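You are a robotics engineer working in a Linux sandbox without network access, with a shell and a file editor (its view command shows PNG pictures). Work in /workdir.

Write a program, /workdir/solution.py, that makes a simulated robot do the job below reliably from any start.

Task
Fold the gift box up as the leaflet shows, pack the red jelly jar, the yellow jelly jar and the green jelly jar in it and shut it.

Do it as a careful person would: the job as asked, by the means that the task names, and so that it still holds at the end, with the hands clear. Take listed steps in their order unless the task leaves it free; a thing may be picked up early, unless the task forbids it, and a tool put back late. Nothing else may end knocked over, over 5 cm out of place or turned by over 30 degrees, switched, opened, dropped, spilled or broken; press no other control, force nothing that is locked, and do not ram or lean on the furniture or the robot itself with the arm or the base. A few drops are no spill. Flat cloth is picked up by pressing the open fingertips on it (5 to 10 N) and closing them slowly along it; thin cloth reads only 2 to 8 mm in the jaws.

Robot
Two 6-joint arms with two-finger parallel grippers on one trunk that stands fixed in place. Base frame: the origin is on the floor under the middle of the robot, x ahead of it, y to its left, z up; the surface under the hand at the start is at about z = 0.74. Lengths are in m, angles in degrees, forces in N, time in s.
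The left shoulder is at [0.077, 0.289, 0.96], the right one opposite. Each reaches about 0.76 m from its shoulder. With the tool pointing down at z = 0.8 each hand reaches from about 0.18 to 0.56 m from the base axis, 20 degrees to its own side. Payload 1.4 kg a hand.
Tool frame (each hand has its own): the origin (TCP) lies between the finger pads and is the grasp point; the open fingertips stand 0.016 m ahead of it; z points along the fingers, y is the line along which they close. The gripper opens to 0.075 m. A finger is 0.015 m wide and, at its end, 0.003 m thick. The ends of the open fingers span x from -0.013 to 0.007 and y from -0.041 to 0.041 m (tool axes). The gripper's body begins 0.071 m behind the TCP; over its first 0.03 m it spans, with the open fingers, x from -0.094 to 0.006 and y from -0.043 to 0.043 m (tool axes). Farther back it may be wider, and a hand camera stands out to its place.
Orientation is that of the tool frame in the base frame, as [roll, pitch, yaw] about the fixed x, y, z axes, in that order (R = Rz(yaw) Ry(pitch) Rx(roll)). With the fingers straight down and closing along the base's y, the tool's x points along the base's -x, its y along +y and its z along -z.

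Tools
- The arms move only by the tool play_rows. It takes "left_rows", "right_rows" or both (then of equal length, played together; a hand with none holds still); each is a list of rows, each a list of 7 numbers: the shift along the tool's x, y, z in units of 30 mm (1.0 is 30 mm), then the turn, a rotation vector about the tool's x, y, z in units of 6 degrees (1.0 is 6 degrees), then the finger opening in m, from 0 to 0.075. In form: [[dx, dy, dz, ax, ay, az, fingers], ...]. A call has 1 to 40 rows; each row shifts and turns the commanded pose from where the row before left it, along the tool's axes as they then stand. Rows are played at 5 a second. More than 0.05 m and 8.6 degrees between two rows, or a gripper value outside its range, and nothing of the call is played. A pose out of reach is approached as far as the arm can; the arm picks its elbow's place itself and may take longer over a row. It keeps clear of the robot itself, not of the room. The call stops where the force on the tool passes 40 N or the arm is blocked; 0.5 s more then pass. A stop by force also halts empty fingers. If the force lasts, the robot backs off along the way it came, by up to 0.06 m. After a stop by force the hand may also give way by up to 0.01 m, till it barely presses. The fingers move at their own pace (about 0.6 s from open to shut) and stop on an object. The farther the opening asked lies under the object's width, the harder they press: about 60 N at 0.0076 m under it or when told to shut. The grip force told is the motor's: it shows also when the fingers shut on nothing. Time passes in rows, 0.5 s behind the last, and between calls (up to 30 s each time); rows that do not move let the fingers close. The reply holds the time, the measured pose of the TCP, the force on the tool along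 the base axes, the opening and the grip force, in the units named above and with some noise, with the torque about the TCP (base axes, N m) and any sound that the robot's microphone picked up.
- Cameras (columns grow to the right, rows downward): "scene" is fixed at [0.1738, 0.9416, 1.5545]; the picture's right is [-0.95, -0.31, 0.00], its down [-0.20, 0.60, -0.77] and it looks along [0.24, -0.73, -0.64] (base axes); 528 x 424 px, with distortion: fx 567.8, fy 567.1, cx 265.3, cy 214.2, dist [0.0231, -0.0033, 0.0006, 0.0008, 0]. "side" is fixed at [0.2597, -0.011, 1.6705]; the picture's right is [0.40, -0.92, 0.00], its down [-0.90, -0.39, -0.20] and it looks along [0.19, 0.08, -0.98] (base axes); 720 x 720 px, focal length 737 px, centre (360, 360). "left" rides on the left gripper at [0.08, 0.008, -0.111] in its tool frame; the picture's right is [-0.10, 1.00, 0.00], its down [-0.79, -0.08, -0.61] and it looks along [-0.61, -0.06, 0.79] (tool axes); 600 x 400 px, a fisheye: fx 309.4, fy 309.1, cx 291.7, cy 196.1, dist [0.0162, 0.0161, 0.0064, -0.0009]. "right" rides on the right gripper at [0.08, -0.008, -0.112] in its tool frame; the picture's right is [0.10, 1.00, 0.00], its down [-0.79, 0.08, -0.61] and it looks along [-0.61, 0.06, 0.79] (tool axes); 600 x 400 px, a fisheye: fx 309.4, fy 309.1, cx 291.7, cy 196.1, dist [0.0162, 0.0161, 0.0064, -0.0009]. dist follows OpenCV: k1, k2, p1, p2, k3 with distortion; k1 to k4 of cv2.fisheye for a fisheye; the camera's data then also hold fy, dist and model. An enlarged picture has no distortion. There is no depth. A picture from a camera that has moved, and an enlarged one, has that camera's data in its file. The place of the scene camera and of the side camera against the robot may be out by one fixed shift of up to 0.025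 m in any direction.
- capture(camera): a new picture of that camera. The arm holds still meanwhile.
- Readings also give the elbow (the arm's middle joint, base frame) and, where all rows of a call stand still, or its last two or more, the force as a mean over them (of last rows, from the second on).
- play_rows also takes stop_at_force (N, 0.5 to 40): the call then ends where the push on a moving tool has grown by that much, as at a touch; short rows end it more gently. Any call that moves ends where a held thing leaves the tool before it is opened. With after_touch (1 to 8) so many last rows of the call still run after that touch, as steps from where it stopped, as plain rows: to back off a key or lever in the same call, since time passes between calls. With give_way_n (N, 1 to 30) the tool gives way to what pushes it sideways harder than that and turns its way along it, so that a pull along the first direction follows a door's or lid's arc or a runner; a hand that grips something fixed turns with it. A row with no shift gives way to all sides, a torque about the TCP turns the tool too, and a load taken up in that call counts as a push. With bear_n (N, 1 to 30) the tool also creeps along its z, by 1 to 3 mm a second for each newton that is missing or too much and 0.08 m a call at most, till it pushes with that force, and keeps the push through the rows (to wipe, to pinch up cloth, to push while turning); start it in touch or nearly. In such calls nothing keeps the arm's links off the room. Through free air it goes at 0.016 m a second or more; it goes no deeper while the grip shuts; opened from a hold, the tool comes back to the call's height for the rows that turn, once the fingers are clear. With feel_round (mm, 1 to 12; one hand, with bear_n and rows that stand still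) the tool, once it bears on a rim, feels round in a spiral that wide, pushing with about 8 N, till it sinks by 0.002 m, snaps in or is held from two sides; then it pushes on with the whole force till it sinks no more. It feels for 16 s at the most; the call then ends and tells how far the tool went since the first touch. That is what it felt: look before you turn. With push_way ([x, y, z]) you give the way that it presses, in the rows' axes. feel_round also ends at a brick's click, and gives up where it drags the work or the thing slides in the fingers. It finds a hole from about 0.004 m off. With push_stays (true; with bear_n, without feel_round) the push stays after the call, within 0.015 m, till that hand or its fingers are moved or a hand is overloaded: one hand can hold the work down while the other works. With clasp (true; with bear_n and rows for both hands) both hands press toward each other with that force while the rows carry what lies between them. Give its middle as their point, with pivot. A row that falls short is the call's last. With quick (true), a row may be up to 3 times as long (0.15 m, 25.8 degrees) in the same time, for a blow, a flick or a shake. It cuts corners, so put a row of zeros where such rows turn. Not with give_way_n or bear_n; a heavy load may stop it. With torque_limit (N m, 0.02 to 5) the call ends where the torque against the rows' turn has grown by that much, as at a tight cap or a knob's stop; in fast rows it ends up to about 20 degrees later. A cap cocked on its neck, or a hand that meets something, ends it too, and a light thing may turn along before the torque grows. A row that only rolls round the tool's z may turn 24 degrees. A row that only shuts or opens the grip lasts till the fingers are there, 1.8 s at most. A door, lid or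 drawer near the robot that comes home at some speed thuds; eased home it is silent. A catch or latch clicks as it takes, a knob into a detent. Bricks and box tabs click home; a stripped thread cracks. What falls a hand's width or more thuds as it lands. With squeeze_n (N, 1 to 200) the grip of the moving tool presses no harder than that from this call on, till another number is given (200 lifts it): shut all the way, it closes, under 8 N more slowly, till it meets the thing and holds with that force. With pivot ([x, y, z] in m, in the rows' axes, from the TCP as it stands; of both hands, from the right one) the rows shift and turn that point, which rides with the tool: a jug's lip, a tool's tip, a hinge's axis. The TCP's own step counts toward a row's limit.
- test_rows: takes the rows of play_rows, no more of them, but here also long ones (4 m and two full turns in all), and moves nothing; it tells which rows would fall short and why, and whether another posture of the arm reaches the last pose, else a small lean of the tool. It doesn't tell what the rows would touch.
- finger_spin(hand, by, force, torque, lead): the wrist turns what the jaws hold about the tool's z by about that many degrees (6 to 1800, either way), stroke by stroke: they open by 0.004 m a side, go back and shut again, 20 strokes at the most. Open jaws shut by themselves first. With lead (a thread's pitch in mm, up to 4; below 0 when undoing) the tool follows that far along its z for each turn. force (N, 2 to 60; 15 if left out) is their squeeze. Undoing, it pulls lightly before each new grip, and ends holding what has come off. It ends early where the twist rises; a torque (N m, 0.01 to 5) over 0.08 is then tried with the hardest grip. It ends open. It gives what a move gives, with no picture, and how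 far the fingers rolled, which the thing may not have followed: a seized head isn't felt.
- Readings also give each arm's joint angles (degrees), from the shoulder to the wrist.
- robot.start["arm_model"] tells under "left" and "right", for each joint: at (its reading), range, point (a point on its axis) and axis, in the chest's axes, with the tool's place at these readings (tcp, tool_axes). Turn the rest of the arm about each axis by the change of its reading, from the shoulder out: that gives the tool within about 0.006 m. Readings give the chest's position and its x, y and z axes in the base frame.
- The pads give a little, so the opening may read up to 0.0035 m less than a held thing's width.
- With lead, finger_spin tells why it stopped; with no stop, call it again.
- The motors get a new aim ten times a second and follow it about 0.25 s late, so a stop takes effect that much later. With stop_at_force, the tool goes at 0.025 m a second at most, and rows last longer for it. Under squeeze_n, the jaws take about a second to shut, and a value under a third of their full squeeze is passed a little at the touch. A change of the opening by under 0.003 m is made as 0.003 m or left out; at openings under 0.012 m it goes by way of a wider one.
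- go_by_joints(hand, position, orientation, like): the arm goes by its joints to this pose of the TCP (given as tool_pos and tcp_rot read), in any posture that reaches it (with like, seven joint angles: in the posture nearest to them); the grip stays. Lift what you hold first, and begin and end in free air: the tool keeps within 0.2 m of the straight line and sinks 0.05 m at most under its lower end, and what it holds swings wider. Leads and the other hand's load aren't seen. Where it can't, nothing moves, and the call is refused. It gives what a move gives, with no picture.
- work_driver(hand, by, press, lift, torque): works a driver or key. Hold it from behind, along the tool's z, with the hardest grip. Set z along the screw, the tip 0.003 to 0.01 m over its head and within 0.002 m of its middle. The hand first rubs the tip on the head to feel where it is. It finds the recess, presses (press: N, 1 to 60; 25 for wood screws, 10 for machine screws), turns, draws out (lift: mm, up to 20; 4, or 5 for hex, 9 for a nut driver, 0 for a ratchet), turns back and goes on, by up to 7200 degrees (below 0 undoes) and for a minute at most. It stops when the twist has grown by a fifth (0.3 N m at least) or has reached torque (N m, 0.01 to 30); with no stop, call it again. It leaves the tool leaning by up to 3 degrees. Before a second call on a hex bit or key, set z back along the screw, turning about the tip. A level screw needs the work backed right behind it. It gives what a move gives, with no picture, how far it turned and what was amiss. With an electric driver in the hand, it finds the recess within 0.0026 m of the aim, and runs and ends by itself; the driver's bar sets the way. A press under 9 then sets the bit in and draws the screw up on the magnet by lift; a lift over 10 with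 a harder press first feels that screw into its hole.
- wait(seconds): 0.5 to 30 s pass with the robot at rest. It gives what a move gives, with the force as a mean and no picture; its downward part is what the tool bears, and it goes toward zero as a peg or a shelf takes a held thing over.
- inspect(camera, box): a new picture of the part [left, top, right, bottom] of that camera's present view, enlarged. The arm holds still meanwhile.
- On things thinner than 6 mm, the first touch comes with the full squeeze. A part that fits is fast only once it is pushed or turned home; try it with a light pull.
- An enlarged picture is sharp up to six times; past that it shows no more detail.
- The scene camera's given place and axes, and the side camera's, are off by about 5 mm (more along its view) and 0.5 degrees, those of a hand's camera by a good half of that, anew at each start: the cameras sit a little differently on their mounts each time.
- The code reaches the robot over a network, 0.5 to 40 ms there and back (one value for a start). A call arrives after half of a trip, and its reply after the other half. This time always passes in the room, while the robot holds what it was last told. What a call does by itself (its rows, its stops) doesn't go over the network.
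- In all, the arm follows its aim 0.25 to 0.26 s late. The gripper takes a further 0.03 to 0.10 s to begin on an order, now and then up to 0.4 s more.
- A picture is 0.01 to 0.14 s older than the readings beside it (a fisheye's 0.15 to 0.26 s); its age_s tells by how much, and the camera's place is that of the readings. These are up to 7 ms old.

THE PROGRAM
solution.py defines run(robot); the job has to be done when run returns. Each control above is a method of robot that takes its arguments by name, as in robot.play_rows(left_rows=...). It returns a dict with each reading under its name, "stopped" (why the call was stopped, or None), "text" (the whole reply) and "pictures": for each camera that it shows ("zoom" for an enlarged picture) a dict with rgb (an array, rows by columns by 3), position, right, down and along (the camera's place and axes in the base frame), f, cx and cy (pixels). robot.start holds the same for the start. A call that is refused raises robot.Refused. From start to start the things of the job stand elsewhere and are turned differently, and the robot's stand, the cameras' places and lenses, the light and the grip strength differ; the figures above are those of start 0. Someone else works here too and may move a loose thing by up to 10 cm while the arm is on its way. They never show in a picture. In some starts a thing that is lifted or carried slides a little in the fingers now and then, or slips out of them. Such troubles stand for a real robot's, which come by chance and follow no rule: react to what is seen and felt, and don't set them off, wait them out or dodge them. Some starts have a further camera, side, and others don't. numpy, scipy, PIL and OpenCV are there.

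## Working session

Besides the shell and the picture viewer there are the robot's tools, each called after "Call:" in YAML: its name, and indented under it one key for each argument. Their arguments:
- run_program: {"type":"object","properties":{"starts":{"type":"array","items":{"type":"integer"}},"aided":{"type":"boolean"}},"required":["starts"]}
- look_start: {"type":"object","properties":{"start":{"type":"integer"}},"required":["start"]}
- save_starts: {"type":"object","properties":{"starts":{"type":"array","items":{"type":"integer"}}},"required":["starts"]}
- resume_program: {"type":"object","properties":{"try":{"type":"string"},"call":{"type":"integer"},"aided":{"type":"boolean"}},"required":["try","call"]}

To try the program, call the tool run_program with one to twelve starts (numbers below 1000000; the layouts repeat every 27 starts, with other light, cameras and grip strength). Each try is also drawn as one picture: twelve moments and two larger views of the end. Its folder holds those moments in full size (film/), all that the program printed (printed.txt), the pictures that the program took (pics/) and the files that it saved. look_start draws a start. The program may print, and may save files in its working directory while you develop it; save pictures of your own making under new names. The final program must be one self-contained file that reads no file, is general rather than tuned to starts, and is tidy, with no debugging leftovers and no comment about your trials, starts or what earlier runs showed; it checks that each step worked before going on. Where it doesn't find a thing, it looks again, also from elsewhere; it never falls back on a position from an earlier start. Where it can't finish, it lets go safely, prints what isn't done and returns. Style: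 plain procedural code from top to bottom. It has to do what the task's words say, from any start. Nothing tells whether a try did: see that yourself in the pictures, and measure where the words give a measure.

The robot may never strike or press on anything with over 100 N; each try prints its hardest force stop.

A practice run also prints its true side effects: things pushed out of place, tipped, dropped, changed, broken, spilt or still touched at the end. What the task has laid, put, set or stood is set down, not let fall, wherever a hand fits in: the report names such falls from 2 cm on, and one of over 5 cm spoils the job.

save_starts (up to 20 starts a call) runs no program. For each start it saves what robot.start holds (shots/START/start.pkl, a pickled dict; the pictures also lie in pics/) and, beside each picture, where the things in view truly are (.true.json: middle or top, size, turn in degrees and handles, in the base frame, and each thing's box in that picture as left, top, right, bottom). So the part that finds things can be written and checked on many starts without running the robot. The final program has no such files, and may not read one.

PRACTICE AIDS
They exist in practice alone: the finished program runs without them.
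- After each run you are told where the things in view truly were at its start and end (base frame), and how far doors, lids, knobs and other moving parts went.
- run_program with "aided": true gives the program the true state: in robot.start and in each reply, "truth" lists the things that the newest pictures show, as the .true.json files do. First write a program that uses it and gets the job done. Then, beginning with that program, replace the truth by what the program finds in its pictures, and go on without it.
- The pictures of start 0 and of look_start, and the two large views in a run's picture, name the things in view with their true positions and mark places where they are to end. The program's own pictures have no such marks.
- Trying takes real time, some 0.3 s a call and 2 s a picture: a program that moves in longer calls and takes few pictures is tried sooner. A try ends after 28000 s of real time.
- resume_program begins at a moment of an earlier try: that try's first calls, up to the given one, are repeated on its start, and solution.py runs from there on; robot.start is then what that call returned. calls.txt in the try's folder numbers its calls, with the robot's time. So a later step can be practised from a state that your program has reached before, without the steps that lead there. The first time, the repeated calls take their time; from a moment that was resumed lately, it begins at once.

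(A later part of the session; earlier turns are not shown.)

```bash
cd /workdir && cat src/k_slide.py src/l_walls.py src/m_sides.py
```

```text
# ---------------------------------------------------------------- sliding the flat blank over the table
HUB = (0, 45)
TURNING_PLACE = np.array([0.42, 0.085])


def drag_axes(hand, track):
    """Tool axes with which a hand reaches the whole track, its fingertips trailing if they can."""
    back = track[0] - track[-1]
    outward = track.mean(0) - S.arm[hand].point[0]
    for way, tilt in ((back, 8), (outward, 0), (outward, 8), (outward, 15), (outward, 25)):
        R = lean(bearing(way), tilt)
        if all(reaches(hand, p, R) for p in (track[0], track[0] + 0.02 * UP, track[-1], track[-1] - back * 0.1)):
            return R


def drag(tracks):
    """Press closed fingertips on the card and lead them along their tracks."""
    axes = {h: drag_axes(h, t) for h, t in tracks.items()}
    if any(R is None for R in axes.values()):
        raise Trouble("the blank lies out of reach")
    points = {h: corner(axes[h], -UP) for h in tracks}
    hover({h: (t[0], axes[h], points[h]) for h, t in tracks.items()})
    press, ways, ends, pulls = -10 * UP, {}, {}, {}
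    for h, t in tracks.items():
        t = t + land(h, t[0], axes[h], points[h]) - t[0]
        heading = np.gradient(t, axis=0)
        heading /= np.linalg.norm(heading, axis=1)[:, None] + 0.0003
        ways[h] = [aim(h, p, axes[h], 0, press + 5.5 * d, points[h]) for p, d in zip(t, heading)]
        ends[h], pulls[h] = t[-1], press + 5.5 * heading[-1]
    play(ways, step=0.012)
    extra = {h: np.zeros(3) for h in tracks}
    for _ in range(3):
        lag = {h: (ends[h] - where(h, points[h])[0]) * [1, 1, 0] for h in tracks}
        if max(np.linalg.norm(v) for v in lag.values()) < 0.002:
            break
        extra = {h: np.clip(extra[h] + lag[h], -0.015, 0.015) for h in tracks}
        play({h: [via(h, ends[h] + extra[h], axes[h], 0, pulls[h], points[h])] for h in tracks}, step=0.008)
    ends = {h: where(h, points[h])[0] for h in tracks}
    play({h: [via(h, p, axes[h], 0, press, points[h]), via(h, p + 0.006 * UP, axes[h], point=points[h])]
          for h, p in ends.items()}, step=0.012)
    play({h: [via(h, p + 0.07 * UP, axes[h])] for h, p in ends.items()})


def off_place():
    return np.r_[TURNING_PLACE - on_box(*HUB)[:2], 0]


def shift_blank():
    """One hand draws the blank toward the turning place."""
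    start = on_box(0, 0, CARD)
    shift = off_place()
    end = start + shift
    end[0] = max(end[0], min(start[0], TURNING_PLACE[0] - 0.03))
    hand = "left" if start[1] + end[1] > 0 else "right"
    drag({hand: np.linspace(start, end, 8)})
    S.centre = S.centre + (end - start)[:2]
    look(shift=0.05, swing=25)


def off_blank(place):
    """How far a place lies outside the flat blank."""
    spot = tuple(map(float, in_box(place)[:2]))
    return -max(cv2.pointPolygonTest(np.float32(panel[3]), spot, True) for panel in PANELS.values()) / 1000


def on_card(place):
    return all(off_blank(place + 0.014 * way) < 0.003 for way in CIRCLE[::6])


def turn_blank():
    """Both hands, far apart, turn the blank about its hub till the lid lies to the left."""
    hub, swing = on_box(*HUB, CARD), np.clip(wrap(-S.yaw) * 1.15, -46, 46)
    way = turn(UP, -swing / 2)[:, 1]
    radius = next((r for r in (0.135, 0.125, 0.11) if on_card(hub + r * way) and on_card(hub - r * way)), 0.095)
    steps = np.linspace(0, swing, 4 + int(abs(swing) / 8))
    drag({h: np.array([hub + SIDE[h] * radius * turn(UP, a) @ way for a in steps]) for h in HANDS})
    S.yaw += swing / 1.15
    S.centre = hub[:2] - (box_axes() @ [*HUB, 0])[:2] / 1000
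    look(shift=0.04, swing=25)


def blank_near():
    return np.linalg.norm(off_place()) < 0.025


def blank_turned():
    return abs(wrap(S.yaw)) < 5


def blank_placed():
    return np.linalg.norm(off_place()) < 0.013 and blank_turned()

# ---------------------------------------------------------------- the front and back walls
FOLDING_PLACE = np.array([0.422, 0.035])
PACKING_PLACE = np.array([0.395, 0.035])


def crimp(hand, panel, x, crease, edge):
    """Start a flap that lies flat: one fingertip presses behind its crease, the other takes its edge and rolls it up."""
    outward, width, gap = box_axes()[:, 1] * np.sign(crease), abs(edge - crease) / 1000, WIDE
    axis = np.cross(outward, UP)
    flat = lean(0, 0, wrap(2 * bearing(axis)) / 2)
    inner = finger(flat, gap + 0.002, outward)
    R = turn(axis, -np.degrees(CARD / 1000 / gap)) @ flat
    place = on_box(x, crease, CARD) - 0.008 * outward
    hover({hand: (place, R, inner)}, gap)
    place = land(hand, place, R, inner)
    load = inner * [1, 0.5, 1]
    play({hand: [aim(hand, place + R @ (load - inner), R, gap, -17 * UP, load)]}, step=0.004)
    grip(hand, width - 0.004, hold=6, squeeze_n=12)
    inner = finger(flat, opening(hand) + 0.002, outward)
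    place = where(hand, inner)[0]
    play({hand: [aim(hand, place, turn(axis, a) @ flat, width - 0.004, -15 * UP, inner)
                 for a in np.linspace(0, 32, 7)]}, hold=5)
    R = turn(axis, 32) @ flat
    grip(hand, WIDE, hold=2)
    play({hand: [via(hand, place + height * UP, R, WIDE, point=inner) for height in (0, 0.07)]}, step=0.02)
    look(shift=0.015, folds={panel: (15, 0, 40)})


def hold_down(hand, x, y, R):
    """Press the base on the table with the closed fingertips."""
    point, place = corner(R, -UP), on_box(x, y, CARD)
    hover({hand: (place, R, point)})
    place = land(hand, place, R, point)
    play({hand: [aim(hand, place, R, 0, -16 * UP, point)]}, step=0.008)
    return place, R, point


def lift_off(hand, held, height):
    place, R, point = held
    play({hand: [aim(hand, place + h * UP, R, point=point) for h in (0, height)]}, step=0.012)


def pushing(hand, R, panel, x, y, angles, newtons=0.0, along=0.0):
    """Waypoint at which the closed fingertips push on the outer face of a panel, and along it toward its crease."""
    place, Q = on_panel(panel, [x, y, -CARD / 2], angles)
    toward_crease = Q @ np.cross([*PANELS[panel][2], 0], UP)
    return aim(hand, place, R, 0, newtons * Q[:, 2] + along * toward_crease, corner(R, Q[:, 2]))


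def sweep(hand, R, wall, x, stations, newtons, along=0.0, **options):
    """Push a wall through stations (angle, distance from its crease); newtons is the push 50 mm from the crease."""
    way = np.sign(PANELS[wall][1][1])
    play({hand: [pushing(hand, R, wall, x, way * (51 + r), {wall: a}, newtons * 50 / r, along)
                 for a, r in stations]}, **options)


def get_under(hand, R, x, y):
    """Slide the fingertips over the table under a raised edge."""
    point, outward = corner(R, -UP), np.sign(y)
    hover({hand: (on_box(x, y + 12 * outward), R, point)})
    play({hand: [aim(hand, on_box(x, y + d * outward), R, point=point) for d in (12, -12)]}, step=0.008)


def overbend(hand, R, wall, x):
    """Press a wall far over and keep it there a while, so that it stands upright once it has sprung back."""
    top = 146 if S.angle[wall] < 55 else 152
    sweep(hand, R, wall, x, [(140, 46)], 2.5, 4, step=0.008)
    sweep(hand, R, wall, x, [(top, 45)], top - 141, 4, step=0.008, hold=50)
    sweep(hand, R, wall, x, [(140, 39), (130, 36), (120, 33)], 2, 3, step=0.01)
    sweep(hand, R, wall, x, [(105, 30), (90, 28), (70, 28)], 0.5, 1, step=0.012)
    withdraw(hand, 0.1)


def raise_back():
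    held = hold_down("right", 44, -35, box_axes() @ lean(77, 43, -6))
    R, x, start = box_axes() @ lean(-90, 52), 5, S.angle["back"] - 8
    if start < 6:
        get_under("left", R, x, 260)
    else:
        sweep("left", R, "back", x, [(start, 250), (start, 194)], 0)
    sweep("left", R, "back", x, [(a, 194) for a in (6, *range(15, 130, 10)) if a > start], 2.5, step=0.025)
    sweep("left", R, "back", x, [(115, 194), (105, 194), (95, 192), (90, 170), (87, 130), (85, 90), (83, 55)], 1)
    sweep("left", R, "back", x, [(a, 53) for a in range(85, 125, 10)], 2.5, step=0.012)
    sweep("left", R, "back", x, [(127, 50), (131, 48)], 2.5, 4, step=0.01)
    lift_off("right", held, 0.004)
    withdraw("right", 0.13, -0.1 * box_axes()[:, 1])
    overbend("left", R, "back", x)
    look(shift=0.05, swing=16, folds={"back": (86, 0, 110), "lid": (0, -20, 20), "tuck": (15, 0, 35),
                                      "back ear+": (0, -36, 12), "back ear-": (0, -36, 12)})


def raise_front():
    round_lid = [via("left", on_box(-155, 130, 230), DOWN), via("left", on_box(-155, -35, 220), lean(0, 10)),
                 via("left", on_box(-50, -15, 95), lean(35, 20, -3))]
    play({"left": round_lid})
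    held = hold_down("left", 45, 18, box_axes() @ lean(45, 20, -3))
    R, x = box_axes() @ lean(75, 52, -3), -60
    get_under("right", R, x, -107)
    sweep("right", R, "front", x, [(a, 50) for a in range(25, 135, 10)], 2.5, step=0.012)
    overbend("right", R, "front", x)
    park("right")
    lift_off("left", held, 0.07)
    play({"left": round_lid[::-1]})
    look(shift=0.03, swing=10, folds={"front": (86, 0, 110), "back": (S.angle["back"], 65, 100),
                                      "front ear+": (0, -36, 12), "front ear-": (0, -36, 12)})


def stance(hand, toward, tilt, spin):
    """Tool axes relative to the box, given for the left hand and mirrored for the right."""
    if hand == "right":
        toward, spin = 180 - toward, 180 - spin
    return box_axes() @ lean(toward, tilt, spin)


def hold_front(hand):
    """Grip the front wall near the hand's own end; gives the grip's place and axes on the box."""
    R = stance(hand, 0, 38, 0)
    place = on_panel("front", [END[hand] * 58, -89, 0], {"front": 90})[0]
    play({hand: [aloft(hand, place, R, 0.04)]}, step=0.04)
    hover({hand: (place + 0.03 * UP, R, TIP)}, 0.04, 0.05)
    move(hand, place, step=0.015)
    grip(hand, 0, hold=5, squeeze_n=50)
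    if not 0.0005 < opening(hand) < 0.004:
        raise Trouble("the %s hand missed the front wall" % hand)
    return in_box(place), box_axes().T @ R


def release_front(hand):
    grip(hand, 0.035)
    move(hand, goal_pose(hand)[0] + 0.05 * UP)
    withdraw(hand, 0.08)


def box_at(place):
    return np.linalg.norm(S.centre - place) < 0.012 and abs(wrap(S.yaw + 90)) < 4


def place_box(place):
    """Take the box by its front wall and stand it on a place, lid away from the robot."""
    spot, axes = hold_front("left")
    start, yaw, swing = S.centre, S.yaw, wrap(-90 - S.yaw)
    way = []
    for t in np.linspace(0, 1, 2 + int(abs(swing) / 12)):
        bow = [0, 0.035 * np.sin(np.pi * t) * abs(swing) / 90]
        S.centre, S.yaw = start + (place - start) * t + bow, yaw + swing * t
        way.append(aim("left", on_box(*spot) + 0.003 * UP, box_axes() @ axes))
    play({"left": way + [aim("left", on_box(*spot), box_axes() @ axes, push=-2 * UP)]}, step=0.02)
    release_front("left")
    look(shift=0.02, swing=10, folds=nearby("front", "back"))

# ---------------------------------------------------------------- the ears and the side walls
def fold_flap(hand, flap, x, y, axes_at, top, newtons, hold):
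    """Push an upright flap round at the point (x, y), far past square, and let it spring back."""
    out = END[hand] * box_axes()[:, 0]

    def at(angle, push=0.0):
        return pushing(hand, axes_at(angle), flap, END[hand] * x, y, {flap: angle}, push)

    place, R = on_panel(flap, [END[hand] * x, y, -11], {flap: 0})[0], axes_at(0)
    play({hand: [via(hand, place + 0.08 * out + 0.06 * UP, R), via(hand, place + 0.04 * out + 0.01 * UP, R)]}, hold=SETTLE)
    learn_sag(hand)
    play({hand: [aim(hand, place, R)]}, step=0.02)
    play({hand: [at(a, newtons) for a in (*range(0, top - 5, 15), top)]}, step=0.011, hold=hold)
    play({hand: [at(a) for a in range(top - 15, 50, -20)]}, step=0.015)
    withdraw(hand, 0.1, 0.03 * out)


def fold_ears(hand):
    """With the other hand holding the box, fold in those ears at this hand's end that still stand out."""
    front, back = "front ear" + MARK[hand], "back ear" + MARK[hand]
    hold_front(OTHER[hand])
    if S.angle[back] < EAR_IN:
        fold_flap(hand, back, 123.5, 66, lambda a: blend(stance(hand, 25, 50, -30), stance(hand, 20, 40, -45),
                                                        (a - 20) / 140), 163, 1.2, 3)
    if S.angle[front] < EAR_IN:
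        fold_flap(hand, front, 120.5, -83, lambda a: stance(hand, 0, 38, 0), 163, 1.2, 3)
    release_front(OTHER[hand])
    look(shift=0.015, folds={front: (86, -20, 115), back: (86, -20, 115), "back": (74, 55, 100), **nearby("front")})


def ears_in(hand):
    return min(S.angle["front ear" + MARK[hand]], S.angle["back ear" + MARK[hand]]) > EAR_IN


def straighten_back():
    """Push the back wall upright again from behind the lid's wing."""
    hold_front("right")
    R, start = stance("left", 10, 40, 0), S.angle["back"] - 10

    def at(angle, x=108):
        return via("left", on_panel("back", [-x, 169, -7], {"back": angle})[0], R)

    play({"left": [at(start, 175), at(start)]})
    play({"left": [at(a) for a in np.linspace(start, 97, 5)]}, step=0.01, hold=5)
    play({"left": [at(80), at(70), at(70, 175)]}, step=0.02)
    release_front("right")
    look(shift=0.015, folds={"back": (85, 55, 100), **nearby("front", "lid")})


def roll_side(hand):
    """Raise the outer wall at this hand's end, roll the inner wall over the ears and press its tab home."""
    e, holder, y = END[hand], OTHER[hand], -24
    outer, top, inner = (name + MARK[hand] for name in ("outer", "top", "inner"))
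    spot, axes = hold_front(holder)

    def tilted(degrees):
        pivot, Q = np.array([-e * 90.8, 0, 0]), turn([0, -e, 0], degrees)
        return aim(holder, on_box(*(pivot + Q @ (spot - pivot))) + 0.0006 * degrees * UP, box_axes() @ Q @ axes,
                   push=-2 * UP * (degrees == 0))

    def leaning(degrees):
        return box_axes() @ turn([0, e, 0], degrees) @ lean(90, 20, 90)

    def raising(angle):
        return pushing(hand, leaning(50), outer, e * np.interp(angle, [10, 70], [198, 188]), y, {outer: angle}, 1)

    def rolling(angle):
        R, first = leaning(np.interp(angle, [0, 95], [50, 0])), min(0.8 * angle, 88)
        place, Q = on_panel(inner, [e * np.interp(angle, [70, 130], [188, 194]), y, -CARD / 2],
                            {outer: 90, top: first, inner: angle - first})
        gap = np.interp(angle, [10, 75], [0, 1]) * (np.interp(angle, [100, 130], [102, 97]) - e * in_box(place)[0]) / 1000
        return aim(hand, place, R, gap, 2 * Q[:, 2], finger(R, gap + 0.003, e * box_axes()[:, 0]))

    R = leaning(50)
    point = corner(R, -UP)
    play({holder: [tilted(3.5)]}, step=0.01)
    hover({hand: (on_box(e * 226, y, 2), R, point)})
    play({hand: [aim(hand, on_box(e * x, y, 4), R, point=point) for x in (226, 198)]}, step=0.01)
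    play({hand: [raising(8)], holder: [tilted(0)]}, step=0.01)
    play({hand: [raising(a) for a in (20, 32, 44, 56, 68, 80, 90)]}, step=0.02)
    play({hand: [rolling(a) for a in range(10, 171, 10)]}, step=0.005, squeeze_n=200)
    clinch(hand, leaning(0), e * 88, y)
    play({hand: [via(hand, on_box(e * 170, -40, 150), stance(hand, 0, 38, 0), 0.03)]})
    release_front(holder)
    look(shift=0.015, folds={outer: (90, 0, 95), top: (90, 0, 110), inner: (90, 0, 110), **nearby("front", "back")})


def clinch(hand, R, x, y):
    """Squeeze a rolled wall together and draw it down till its tab clicks into the base."""
    clicks = S.clicks
    grip(hand, 0, hold=7, squeeze_n=35)
    grip(hand, 0, squeeze_n=11)
    for newtons, z in ((17, 13), (22, 9)):
        play({hand: [aim(hand, on_box(x, y, z), R, 0, -newtons * UP)]}, step=0.004, hold=2)
        if S.clicks > clicks:
            break
    play({hand: [aim(hand, where(hand)[0], R)]}, step=0.01)
    grip(hand, 0.03, squeeze_n=200)
    withdraw(hand, 0.08)


def side_done(hand):
    return S.angle["outer" + MARK[hand]] > 82 and S.angle["top" + MARK[hand]] + S.angle["inner" + MARK[hand]] > 160


def lean_lid_back():
    """Bend the lid backward, out of the way of the jars."""
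    hold_front("left")
    R = stance("right", 60, 45, 60)

    def at(angle, off=0.0, newtons=0.0):
        place, Q = on_panel("lid", [45, 200, CARD / 2 + off], {"lid": angle})
        return aim("right", place, R, 0, -newtons * Q[:, 2], corner(R, -Q[:, 2]))

    start = max(S.angle["lid"], -5)
    play({"right": [at(start, 40), at(start, 5)]})
    play({"right": [at(a, 0, 1.3) for a in np.linspace(start, -50, 6)]}, step=0.015, hold=10)
    play({"right": [at(-35), at(-15), at(0), at(0, 40)]}, step=0.02)
    release_front("left")
    look(shift=0.015, folds={"lid": (-20, -45, 20), **nearby("tuck")})
```

```bash
cd /workdir && cat src/n_jars.py src/o_lid.py src/w_main.py dev/harness.py
```

```text
# ---------------------------------------------------------------- handling the jars
JAR_GAP = 0.064
PACKING_LEAN = 30
LEANS = (30, 20, 38, 45, 52, 58, 64)
STORE = [np.array([x, y, STANDING]) for x, y in ((0.515, -0.185), (0.592, -0.118), (0.58, -0.185))]


def other_jars(colour):
    return [place for c, place in S.jars.items() if c != colour]


def obstacles(colour):
    """The middles of the other jars, and places that fill the box once its walls stand."""
    filling = [on_box(x, y) for x in range(-72, 73, 24) for y in (-32, 32)] if S.angle["front"] > 45 else []
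    return other_jars(colour) + filling


def jar_point(R):
    """Tool point of a held jar's middle; leaning far, the hand grips higher to keep its camera off the table."""
    tilt = np.degrees(np.arccos(-R[2, 2]))
    return -np.interp(tilt, [56, 64], [0.01, 0.021]) * R[2] + [0, 0, np.interp(tilt, [50, 64], [0, 0.008])]


def at_jar(hand, middle, R, height=0.0, gap=0.0):
    return via(hand, middle + height * UP, R, gap, point=jar_point(R))


def jar_axes(hand, colour, middle, tilt, gap=JAR_GAP):
    """Tool axes with a given lean that reach a jar's place and keep fingers and camera off other things, or None."""
    best, radial = (-np.inf, None), bearing(middle - S.arm[hand].point[0])
    for off in (0, 15, -15, 30, -30, 45, -45, 60, -60, 80, -80):
        R, room = lean(radial + off, tilt, radial + off), 0.01
        lens = middle + R @ (LENS - jar_point(R))
        for other in obstacles(colour):
            ahead, aside, _ = np.abs((other - middle) @ turn(UP, radial + off))
            room = min(room, np.hypot(max(ahead - 0.02, 0), aside - gap / 2 - 0.003) - JAR - 0.006)
            if lens[2] < TABLE + 0.075 and apart(lens, other) < 0.055:
                room = -np.inf
        if room > best[0] + 0.001 and reaches(hand, middle, R, jar_point(R)):
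            best = room, R
    return best[1]


def holds_jar(hand):
    return 0.034 < opening(hand) < 0.047


def hover_over_jar(hand, colour, tilt):
    """Take a last look at a jar from just above; gives the axes to grasp it with, or None if it isn't there."""
    guess, R = S.jars[colour], jar_axes(hand, colour, S.jars[colour], tilt)
    play({hand: [at_jar(hand, guess - back * R[:, 2], R, height, JAR_GAP) for back, height in ((0.04, 0.1), (0.04, 0.05))]},
         step=0.04, hold=SETTLE, squeeze_n=200)
    learn_sag(hand)
    seen = spot_jar([wrist_view(hand)], colour, guess, 0.04)
    if seen is None:
        find_jar(colour, guess)
        return None
    S.jars[colour] = seen
    return R if apart(seen, guess) < 0.008 else None


def take_jar(hand, colour, R):
    middle = S.jars[colour]
    play({hand: [at_jar(hand, middle, R, height, JAR_GAP) for height in (0.045, 0.02, 0)]}, step=0.015)
    if where(hand, jar_point(R))[0][2] > middle[2] + 0.008:
        raise Trouble("the fingers did not get down round the %s jar" % colour)
    grip(hand, 0, hold=6, squeeze_n=40)
    if not holds_jar(hand):
        raise Trouble("the %s hand missed the %s jar" % (hand, colour))
    S.carried = hand, colour, R
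    play({hand: [at_jar(hand, middle, R, height) for height in (0.03, 0.06)]}, step=0.02)


def set_jar_down(hand, colour, middle, R):
    """Lower the held jar on to a place, let go and rise clear of it."""
    play({hand: [at_jar(hand, middle, R, 0.024)]}, step=0.02, hold=SETTLE)
    if not holds_jar(hand):
        raise Trouble("the %s jar slipped out of the hand" % colour)
    learn_sag(hand)
    play({hand: [at_jar(hand, middle, R, -0.001)]}, step=0.008, hold=1)
    gap = opening(hand) + 0.008
    grip(hand, gap)
    S.carried, S.jars[colour] = None, middle
    play({hand: [at_jar(hand, middle, R, height, gap) for height in (0.035, 0.07)]}, step=0.02)


def at_hand(colour, place):
    return jar_axes("right", colour, place, PACKING_LEAN) is not None


def in_the_way(colour):
    place = S.jars[colour]
    stored = min(apart(place, spot) for spot in STORE)
    return stored > 0.012 and (stored < 0.058 or place[0] < 0.505 or apart(place, TURNING_PLACE) < 0.268
                               or not at_hand(colour, place))


def free_places(hand, colour):
    """Where a hand may stand a jar, the nearest first: in the store, or within reach of the right hand."""
    places = STORE if hand == "right" else np.array([0.5, 0, STANDING]) + grid(0.1, 0.15, 0.025)
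    for place in sorted(places, key=lambda p: apart(p, S.jars[colour])):
        if (off_blank(place) > 0.03 or hand == "left" and on_card(place)) and at_hand(colour, place) \
                and min(apart(place, other) for other in obstacles(colour)) > 0.052:
            yield place


def moves_for(colour):
    """The ways (lean, hand, place) to stand a jar out of the way; the left hand takes only what the right cannot."""
    hand = "right" if apart(S.jars[colour], S.arm["right"].point[0]) < 0.69 or S.jars[colour][1] < 0.05 else "left"
    for tilt in LEANS:
        if jar_axes(hand, colour, S.jars[colour], tilt) is not None:
            yield from ((tilt, hand, place) for place in free_places(hand, colour)
                        if jar_axes(hand, colour, place, tilt, 0.05) is not None)


def next_move():
    """The jar to move next, with lean, hand and place; far jars go first, as the others would be in their way."""
    moves = [(c, *move) for c in filter(in_the_way, COLOURS) for move in islice(moves_for(c), 1)]
    return min(moves, key=lambda move: (-max(move[1], 40), apart(S.jars[move[0]], move[3])), default=None)


def store_jar():
    """Stand one jar where it is clear of the folding."""
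    colour, tilt, hand, place = next_move()
    R = hover_over_jar(hand, colour, tilt)
    if R is not None:
        take_jar(hand, colour, R)
        R = jar_axes(hand, colour, place, tilt, 0.05)
        play({hand: [at_jar(hand, place, R, 0.06)]})
        set_jar_down(hand, colour, place, R)
    if hand == "left":
        park(hand)


def packed(colour):
    x, y, _ = in_box(S.jars[colour])
    return abs(x) < 80 and abs(y) < 42


def free_slot(colour):
    """The leftmost place in the box that has room for a jar, or else the roomiest."""
    slots = [on_box(x, -2, CARD + 21) for x in range(-48, 57, 2)]
    return max(slots, key=lambda slot: min(0.046, *(apart(slot, other) for other in other_jars(colour))))


def pack_jar(colour):
    """Carry a jar in over the box's right end, stand it there and see that it stands."""
    R, gate = stance("right", 0, PACKING_LEAN, 0), on_box(210, -25, 100)
    play({"right": [at_jar("right", gate, R, 0.04, JAR_GAP)]}, step=0.04)
    if not at_hand(colour, S.jars[colour]):
        raise Trouble("the %s jar stands out of reach" % colour)
    axes = hover_over_jar("right", colour, PACKING_LEAN)
    if axes is None:
        return
    slot = free_slot(colour)
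    x = in_box(slot)[0]
    take_jar("right", colour, axes)
    play({"right": [at_jar("right", p, R) for p in (gate, on_box(x + 60, -20, 100), on_box(x, -6, 95))]})
    set_jar_down("right", colour, slot, R)
    play({"right": [at_jar("right", on_box(x + 30, -15, 110), R, 0, JAR_GAP)]}, hold=SETTLE)
    seen = spot_jar([wrist_view("right")], colour, slot, 0.03)
    play({"right": [at_jar("right", gate, R, 0.01, JAR_GAP)]})
    if seen is None:
        find_jar(colour, slot)

# ---------------------------------------------------------------- the lid
def tuck_grip(hand, angles=None):
    """Place and axes at which a hand holds the tuck by its faces, from its own end."""
    e, slant = END[hand], np.radians(28)
    place, Q = on_panel("tuck", [e * 55, 235, 0], angles)
    z, x = Q @ [-e * np.cos(slant), -np.sin(slant), 0], Q @ [e * np.sin(slant), -np.cos(slant), 0]
    return place, np.stack([x, np.cross(z, x), z], 1)


def hold_tuck(hand):
    place, R = tuck_grip(hand)
    play({hand: [via(hand, place - d * R[:, 2], R, 0.04) for d in (0.1, 0.045)]}, hold=SETTLE)
    learn_sag(hand)
    play({hand: [via(hand, place - d * R[:, 2], R, 0.04) for d in (0.02, 0)]}, step=0.015)
    grip(hand, 0, hold=5, squeeze_n=40)
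    if not 0.0005 < opening(hand) < 0.004:
        raise Trouble("the %s hand missed the tuck" % hand)


def release_tuck(hand):
    grip(hand, 0.035)
    withdraw(hand, 0.1)


def fold_wing(hand):
    wing = "wing" + MARK[hand]
    hold_tuck(OTHER[hand])
    fold_flap(hand, wing, 117.6, 158, lambda a: blend(stance(hand, 20, 50, -10), stance(hand, 25, 55, -15),
                                                      (a - 20) / 140), 168, 1.8, 20)
    release_tuck(OTHER[hand])
    look(shift=0.015, folds={wing: (96, -20, 120), **nearby("lid", "tuck")})


def bend_tuck():
    hold_tuck("right")
    lid, tuck = S.angle["lid"], S.angle["tuck"]

    def at(lid, tuck):
        return via("right", *tuck_grip("right", {"lid": lid, "tuck": tuck}))

    play({"right": [at(lid + (-15 - lid) * t, tuck + (92 - tuck) * t) for t in np.linspace(0, 1, 8)[1:]]},
         step=0.02, hold=3)
    play({"right": [at(-15, a) for a in (75, 60, 45)]}, step=0.02)
    release_tuck("right")
    look(shift=0.015, folds={"tuck": (42, 0, 70), "lid": (-12, -35, 15)})


def fork(tilt, gap, facing):
    """Axes of the right hand astride the lid's top crease, and the lower corner of one fingertip."""
    R = turn(box_axes()[:, 0], tilt) @ stance("right", 0, 28, 0)
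    return R, finger(R, gap + 0.001, facing * box_axes()[:, 1]) + corner(R, -UP) * [1, 0, 0]


def on_tuck(lid, tuck, tilt, gap, newtons=0.0, off=(0, 0, 0)):
    """Waypoint at which the near finger bears on the tuck and pushes it toward the lid's hinge."""
    (R, point), angles = fork(tilt, gap, 1), {"lid": lid, "tuck": tuck}
    place = on_panel("tuck", [40, np.interp(lid, [0, 15], [249.5, 245]), -CARD / 2], angles)[0] + box_axes() @ off
    return via("right", place, R, gap, -newtons * on_panel("lid", TCP, angles)[1][:, 1], point)


def on_lid(lid, tilt, gap, newtons):
    """Waypoint at which the far finger bears on the lid."""
    R, point = fork(tilt, gap, -1)
    place, Q = on_panel("lid", [40, 172, -CARD / 2], {"lid": lid})
    return aim("right", place, R, gap, newtons * Q[:, 2], point)


def shut_lid():
    """Push the tuck down, pinch it under the lid, guide it in behind the front wall and press the lid home."""
    lid, tuck = S.angle["lid"], S.angle["tuck"]
    play({"right": [on_tuck(lid, tuck, 10, 0.07, 0, off)
                    for off in ((0.1, 0.02, 0.05), (0, 0.02, 0.04), (0, 0.012, 0.008))]}, hold=SETTLE, squeeze_n=200)
    learn_sag("right")
    stations = [(8, 56, 5, 0.07, 1), (12, 66, 2, 0.07, 1.5), (15, 78, -1, 0.07, 2), (17, 90, -4, 0.065, 2.5),
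                (19, 102, -7, 0.06, 3), (21, 112, -9, 0.055, 3.5), (22, 114, -10, 0.046, 3)]
    way = [on_tuck(lid, tuck, 10, 0.07), on_tuck(lid + 10, tuck + 5, 8, 0.07, 0.5)]
    play({"right": way + [on_tuck(*s) for s in stations if sum(s[:2]) > lid + tuck + 20]}, step=0.006)
    play({"right": [on_tuck(22, 114, -10, 0.036, 2)]}, step=0.004, hold=4, squeeze_n=8)
    play({"right": [on_tuck(a, 114, a - 32, 0.036) for a in (32, 42, 52, 58, 64)]}, step=0.008, hold=2)
    play({"right": [on_lid(66, 26, 0.04, 1), on_lid(68, 18, 0.046, 2), on_lid(70, 8, 0.056, 2)]}, step=0.005, squeeze_n=200)
    play({"right": [on_lid(a, 0, 0.065, 3) for a in (72, 78, 84, 90)] + [on_lid(90, 0, 0.065, 8)]},
         step=0.006, hold=30)
    move("right", goal_pose("right")[0] + 0.07 * UP)
    look(shift=0.015, folds={"lid": (90, 0, 93), "tuck": (90, 30, 100)})


def lid_shut():
    return S.angle["lid"] > 85

# ---------------------------------------------------------------- the job
EAR_IN = 72


def let_go():
    """Put back a jar that is still held, open both hands and draw them clear."""
    if S.carried and holds_jar(S.carried[0]):
        hand, colour, R = S.carried
        here = np.r_[where(hand, jar_point(R))[0][:2], STANDING]
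        play({hand: [at_jar(hand, place, R, 0.08) for place in (here, S.jars[colour])]})
        set_jar_down(hand, colour, S.jars[colour], R)
    for hand in HANDS:
        take_reading_as_goal(hand)
        if where(hand)[0][2] < TABLE + 0.22:
            grip(hand, max(opening(hand) + 0.012, 0.035), squeeze_n=200)
            withdraw(hand, 0.05)
            play({hand: [aloft(hand)]})


def come_clear():
    """Get both hands back to their parking places, whatever has happened."""
    for _ in range(4):
        try:
            let_go()
            return park(*HANDS)
        except Trouble as trouble:
            print("Drawing back once more, as %s." % trouble)


def take_stock():
    """After a mishap: see anew where the box and a jar that has slipped are."""
    come_clear()
    locked = [name + MARK[h] for h in HANDS if side_done(h) for name in ("front ear", "back ear", "outer", "top", "inner")]
    look(0.06, 20, {name: (a, a - 30, max(a, min(a + 30, 100))) for name, a in S.angle.items()
                    if abs(a) > 10 and name not in locked})
    if S.carried:
        colour, S.carried = S.carried[1], None
        find_jar(colour, S.jars[colour])
        park(*HANDS)


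def until(done, step, what, tries=4):
    """Do a step, again if need be, till its result is seen."""
    for _ in range(tries):
        if done():
            return
        try:
            step()
        except Trouble as trouble:
            print("Trying again, as %s." % trouble)
            take_stock()
    if not done():
        raise Trouble(what)


def clear_jars():
    until(lambda: next_move() is None, store_jar, "the jars could not be moved aside", 16)


def arrange():
    """One step toward the flat blank's lying in front of the robot, lid to the left, with no jar in its way."""
    (turn_blank if blank_near() and not blank_turned() else shift_blank)()
    for colour in filter(in_the_way, COLOURS):
        find_jar(colour, S.jars[colour])
    clear_jars()


def lay_out():
    for colour in COLOURS:
        find_jar(colour)
    clear_jars()
    look(0.03)
    until(blank_placed, arrange, "the flat box could not be laid out", 18)


def raise_walls():
    angle = S.angle
    until(lambda: angle["tuck"] > 9 or angle["back"] > 20, lambda: crimp("left", "tuck", -20, 208.7, 260.2),
          "the lid could not be lifted off the table", 6)
    until(lambda: angle["front"] > 9, lambda: crimp("left", "front", -48, -51, -108.3),
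          "the front wall could not be lifted off the table", 6)
    until(lambda: angle["back"] > 76, raise_back, "the back wall does not stand")
    until(lambda: angle["front"] > 74, raise_front, "the front wall does not stand")


def bring_box(place):
    until(lambda: box_at(place), lambda: place_box(place), "the box could not be put straight")


def close_sides():
    for hand in HANDS[::-1]:
        bring_box(FOLDING_PLACE)
        until(lambda: ears_in(hand), lambda: fold_ears(hand), "the %s ears are not folded in" % hand)
    until(lambda: S.angle["back"] > 80, straighten_back, "the back wall does not stand")
    for hand in HANDS:
        bring_box(FOLDING_PLACE)
        until(lambda: side_done(hand), lambda: roll_side(hand), "the %s side wall is not locked" % hand)


def pack():
    until(lambda: S.angle["lid"] < -10, lean_lid_back, "the lid is in the way")
    bring_box(PACKING_PLACE)
    for colour in COLOURS:
        until(lambda: packed(colour), lambda: pack_jar(colour), "the %s jar is not packed" % colour, 8)
    look()


def shut():
    for hand in HANDS[::-1]:
        until(lambda: S.angle["wing" + MARK[hand]] > 88, lambda: fold_wing(hand), "the %s wing is not folded" % hand)
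    until(lambda: S.angle["tuck"] > 30, bend_tuck, "the tuck is not folded")
    until(lid_shut, shut_lid, "the lid is not shut")


def run(robot):
    wake(robot)
    try:
        get_bearings()
        lay_out()
        raise_walls()
        close_sides()
        pack()
        shut()
        print("The box is folded, packed and shut.")
    except Trouble as trouble:
        print("Not done: %s." % trouble)
    come_clear()

# ================================================================ dev harness
import pickle, os, glob, time, sys, traceback
np.set_printoptions(precision=3,suppress=True,linewidth=170)
CFG=SimpleNamespace(fix=False,trace=False,stop=None,pics=False)
class Wrapped:
    def __init__(s,r,n): s.r=r; s.n=n; s.start=r.start; s.Refused=r.Refused; s.truth=[]
    def __getattr__(s,k):
        f=getattr(s.r,k)
        def g(**kw):
            s.n+=1; out=f(**kw); s.last=out
            if k in('capture','inspect'):
                if 'truth' in out: truth_update(out)
            elif k!='test_rows':
                extra=[l for l in out['text'].split('\n') if not any(l.startswith(k) for k in ('left_','right_','clock','chest','left joints','right joints','stops so far'))]
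                if extra: print('   !',s.n,caller(),str(extra)[:260])
            return out
        return g
def caller():
    return '/'.join('%s:%d'%(f.name,f.lineno) for f in traceback.extract_stack() if f.name in globals() and f.name not in('caller','run','until','play','_play','staged','move','grip'))[-60:]
NAMES={'front wall':'front','back wall':'back','lid':'lid','tuck flap':'tuck'}
for a,b in (('right','+'),('left','-')):
    NAMES.update({a+' front ear':'front ear'+b,a+' back ear':'back ear'+b,a+' lid wing':'wing'+b,a+' outer wall':'outer'+b,a+' wall top':'top'+b,a+' inner wall':'inner'+b})
def things(r):
    t=r['truth']
    if isinstance(t,dict): t=t['things']
    return {x['name'].replace('gift box ',''):x for x in t}
def truth_update(r):
    t=things(r); V=S.true
    for k,v in t.items():
        if 'now' in v: V.angle[NAMES[k]]=v['now']; V.when[NAMES[k]]=S.robot.n if hasattr(S,'robot') else 0
        if 'jar' in k:
            c=k.split()[0]; p=np.array(v['centre']); V.jars[c]=p; V.jar_tilt[c]=v.get('tilt')
    if 'gift box' in t:
        b=t['gift box']; c=np.array(b['centre'][:2]); fresh={NAMES[k] for k in t if k in NAMES}
        def chain(n): return [] if PANELS[n][0]=='base' else [PANELS[n][0]]+chain(PANELS[n][0])
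        parts=[k for k in t if k in NAMES and 'pivot' in t[k]]
        free=sorted({a for k in parts for a in chain(NAMES[k])}-fresh)
        def f(x):
            Fm=panel_frames({**V.angle,**dict(zip(free,x[3:]))}); out=[x[:2]-c,[(x[2]-b['yaw'])*0.001],(x[3:]-[V.angle[n] for n in free])*2e-5]
            for k in parts:
                n=NAMES[k]; R,tt=Fm[n]; Q=turn(UP,x[2]); p=Q@(R@[*PANELS[n][1],0]+tt)/1000+[*x[:2],TABLE]; ax=Q@R@[*PANELS[n][2],0]; d=p-t[k]['pivot']
                out.append(d-ax*(d@ax))
            return np.concatenate(out)
        x=least_squares(f,[*c,b['yaw'],*[V.angle[n] for n in free]],x_scale=[.001,.001,1]+[1]*len(free)).x; V.centre=x[:2]; V.yaw=x[2]; V.tilt=b.get('tilt')
        for n,a in zip(free,x[3:]):
            if abs(a-V.angle[n])>2: V.angle[n]=a
            V.when[n]=S.robot.n if hasattr(S,'robot') else 0
def mine(p):
    o,m,a=S.gauge; return np.r_[m+turn(UP,a)[:2,:2]@(p[:2]-o),p[2:]]
def short(k): return k.replace(' ear','E').replace('front','fr').replace('back','bk')
def show(tag):
    V=S.true; old=V.shown; ch={k:v for k,v in V.angle.items() if abs(v-old.get(k,0))>1.9}; old.update(ch)
    return '%s %s | c %s %.1f%s'%(tag,' '.join('%s=%.0f'%(short(k),v) for k,v in ch.items()),np.round(mine(V.centre)*1000),wrap(V.yaw+S.gauge[2]),' TILT %s'%V.tilt if V.tilt else '')
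def pack_view(v): return {**{k:x for k,x in v.items() if k not in('rgb','light','warm','pale','card','jar','free')},'mask':cv2.imencode('.png',np.uint8(v['free']))[1],'png':cv2.imencode('.png',v['rgb'])[1]}
def record(kind,**d):
    S.records=getattr(S,'records',0)+1; V=S.true
    if S.aided and hasattr(S,'gauge'):
        d['true']=dict(centre=mine(V.centre),yaw=V.yaw+S.gauge[2],angle=dict(V.angle),jars={c:mine(p) for c,p in V.jars.items()},jar_tilt=dict(V.jar_tilt),age={k:S.robot.n-n for k,n in V.when.items()})
    pickle.dump(d,open('rec_%03d_%s.pkl'%(S.records,kind),'wb'))
_locate=locate
def locate(views,shift,swing,folds):
    prior=dict(centre=S.centre.copy(),yaw=S.yaw,angle=dict(S.angle)); t0=time.time()
    share=_locate(views,shift,swing,folds); t0=time.time()-t0
    who=[f.name for f in traceback.extract_stack() if f.name in globals() and f.name not in('look','locate')][-1]
    record('box',views=[pack_view(v) for v in views],prior=prior,args=(shift,swing,folds),who=who)
    if S.aided and hasattr(S,'gauge'):
        V=S.true; e=(S.centre-mine(V.centre))*1000; ey=wrap(S.yaw-V.yaw-S.gauge[2]); ea={k:S.angle[k]-v for k,v in V.angle.items() if abs(S.angle[k]-v)>3 and S.robot.n-V.when.get(k,-9)<5}
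        print('#%d'%S.records,show(who),'|',' '.join('%s=%.0f'%(short(k),S.angle[k]) for k in folds if S.robot.n-V.when.get(k,-9)>=5),'| err %s %.1f'%(np.round(e,1),ey),' '.join('%s%+.0f'%(short(k),v) for k,v in ea.items()),'sh %.2f'%share,'%.0fs'%t0 if t0>2 else '')
        if CFG.fix:
            if np.linalg.norm(e)>5 or abs(ey)>2.5: S.centre=mine(V.centre); S.yaw=wrap(V.yaw+S.gauge[2]); print('    FIXED POSE')
            for k,v in V.angle.items():
                if abs(S.angle[k]-v)>7: S.angle[k]=v
    else: print('#%d'%S.records,who,' '.join('%s=%.0f'%(short(k),S.angle[k]) for k in folds),np.round(S.centre*1000),'%.1f sh %.2f'%(S.yaw,share))
    return share
_look=look
def look(*a,**k):
    _look(*a,**k); mark()
    if CFG.stop and CFG.stop(): raise SystemExit
_spot=spot_jar
def spot_jar(views,colour,around,half):
    p=_spot(views,colour,around,half)
    record('jar',views=[pack_view(v) for v in views],args=(colour,around,half))
    if S.aided:
        q=mine(S.true.jars[colour]) if colour in S.true.jars else None
        e=None if p is None or q is None else np.round((p-q)[:2]*1000,1)
        if p is None or q is None or np.linalg.norm(e)>(4 if half<0.1 else 8) or S.true.jar_tilt.get(colour): print('#%d'%S.records,'jar',colour,half,'seen',p,'true',q,'err',e,S.true.jar_tilt.get(colour))
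    elif p is None: print('#%d'%S.records,'jar',colour,half,'none')
    return p
_play=play
def play(paths,**k):
    _play(paths,**k)
    if CFG.trace and S.aided:
        cam=CFG.trace if isinstance(CFG.trace,str) else 'scene'; c=S.fixed[cam]; (u,v),z=project(c,on_box(0,0,50)); h=0.24*c['f']/z; H,W=c['size']
        r=S.robot.inspect(camera=cam,box=[int(np.clip(a,0,m)) for a,m in ((u-h,W),(v-h,H),(u+h,W),(v+h,H))])
        tag=caller().split('/')[-2:]; 
        if CFG.pics: save(tag[-1].replace(':','_'),r['pictures']['zoom']['rgb'])
        print('     ',show('/'.join(tag)),' '.join('%s F%s o%.1f'%(h[0],np.round(force(h)),opening(h)*1000) for h in paths))
def save(name,rgb):
    S.shot=getattr(S,'shot',0)+1; cv2.imwrite('v%02d_%s.jpg'%(S.shot,name),rgb[...,::-1])
def fingerprint(r): return '%.1f_'%r['clock']+'_'.join('%.1f'%(v*1000) for h in HANDS for v in r[h+'_tool_pos'])
def mark():
    S.reading=S.robot.wait(seconds=0.5)
    d={k:v for k,v in vars(S).items() if k not in('robot','shot')}
    d['n']=S.robot.n; d['reading']={k:v for k,v in S.reading.items() if k not in('pictures','truth')}
    key='%s_%d'%(os.path.basename(os.getcwd()),S.robot.n)
    pickle.dump(d,open('/workdir/state/%s.pkl'%key,'wb'))
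    open('/workdir/state/index.txt','a').write('%s %s %s\n'%(key,fingerprint(S.reading),S.robot.n))
    print('      @%d t%.0f'%(S.robot.n,S.reading['clock']))
STAGES=['get_bearings','lay_out','raise_walls','close_sides','pack','shut']
def begin(robot):
    if robot.start.get('clock',0)>0.5:
        me=np.array([float(v) for v in fingerprint(robot.start).split('_')])
        rows=[l.split() for l in open('/workdir/state/index.txt')][::-1]
        key,fp,n=min(rows,key=lambda r:np.abs(np.array([float(v) for v in r[1].split('_')])-me).sum())
        vars(S).update(pickle.load(open('/workdir/state/%s.pkl'%key,'rb'))); S.robot=Wrapped(robot,S.n); S.reading=robot.start
        print('resumed',key,fp,fingerprint(robot.start)); S.aided=S.aided and 'truth' in robot.start; return
    S.stage=0; S.aided='truth' in robot.start
    S.true=SimpleNamespace(angle=dict.fromkeys(PANELS,0.0),jars={},jar_tilt={},shown={},when={})
    if S.aided: truth_update(robot.start)
    S.fixed={k:{**{a:b for a,b in c.items() if a!='rgb'},'size':c['rgb'].shape[:2]} for k,c in robot.start['pictures'].items() if k not in HANDS}
    wake(Wrapped(robot,0))
_align=align_camera
def align_camera(view,shift,swing):
    out=_align(view,shift,swing)
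    if 'q' in view:
        S.cal=getattr(S,'cal',0)+1; S.shares=getattr(S,'shares',[])+[round(out[2],2)]
        pickle.dump(dict(views=[pack_view(view)],prior=dict(centre=S.centre,yaw=S.yaw,angle=dict(S.angle)),args=(shift,swing),arm=S.arm),open('cal_%03d.pkl'%S.cal,'wb'))
    return out
_calibrate=calibrate
def calibrate(hand):
    S.shares=[]; ok=_calibrate(hand); a=S.arm[hand]
    print(hand,ok,np.round(np.degrees(a.offset),1),np.round(a.shift*1000),np.round(a.mount[:3]*1000),getattr(a,'count',0),'%.2f'%getattr(a,'misfit',0),np.sort(S.shares)[:4]); return ok
_fit_arm=fit_arm
def fit_arm(arm,sightings):
    arm.misfit=_fit_arm(arm,sightings); arm.count=len(sightings); return arm.misfit
def run(robot):
    t0=time.time(); begin(robot)
    try:
        while S.stage<len(STAGES):
            globals()[STAGES[S.stage]]()
            if S.stage==0:
                if S.aided: S.gauge=(S.true.centre.copy(),S.centre.copy(),wrap(S.yaw-S.true.yaw)); print('gauge',np.round((S.centre-S.true.centre)*1000,1),'%.2f'%S.gauge[2])
            S.stage+=1; mark()
            if CFG.stop and CFG.stop(): return
        print('DONE')
    except Trouble as trouble:
        print('NOT DONE:',trouble,[f.name for f in traceback.extract_tb(sys.exc_info()[2])][-5:])
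    except SystemExit: return
    come_clear()
    if S.aided: print(' '.join('%s=%.0f'%(short(k),v) for k,v in S.true.angle.items() if k!='base'))
    print('cpu %.0f real %.0f'%(time.process_time(),time.time()-t0)); print(' '*2100)
def after(name): return lambda: name in [f.name for f in traceback.extract_stack()]
```

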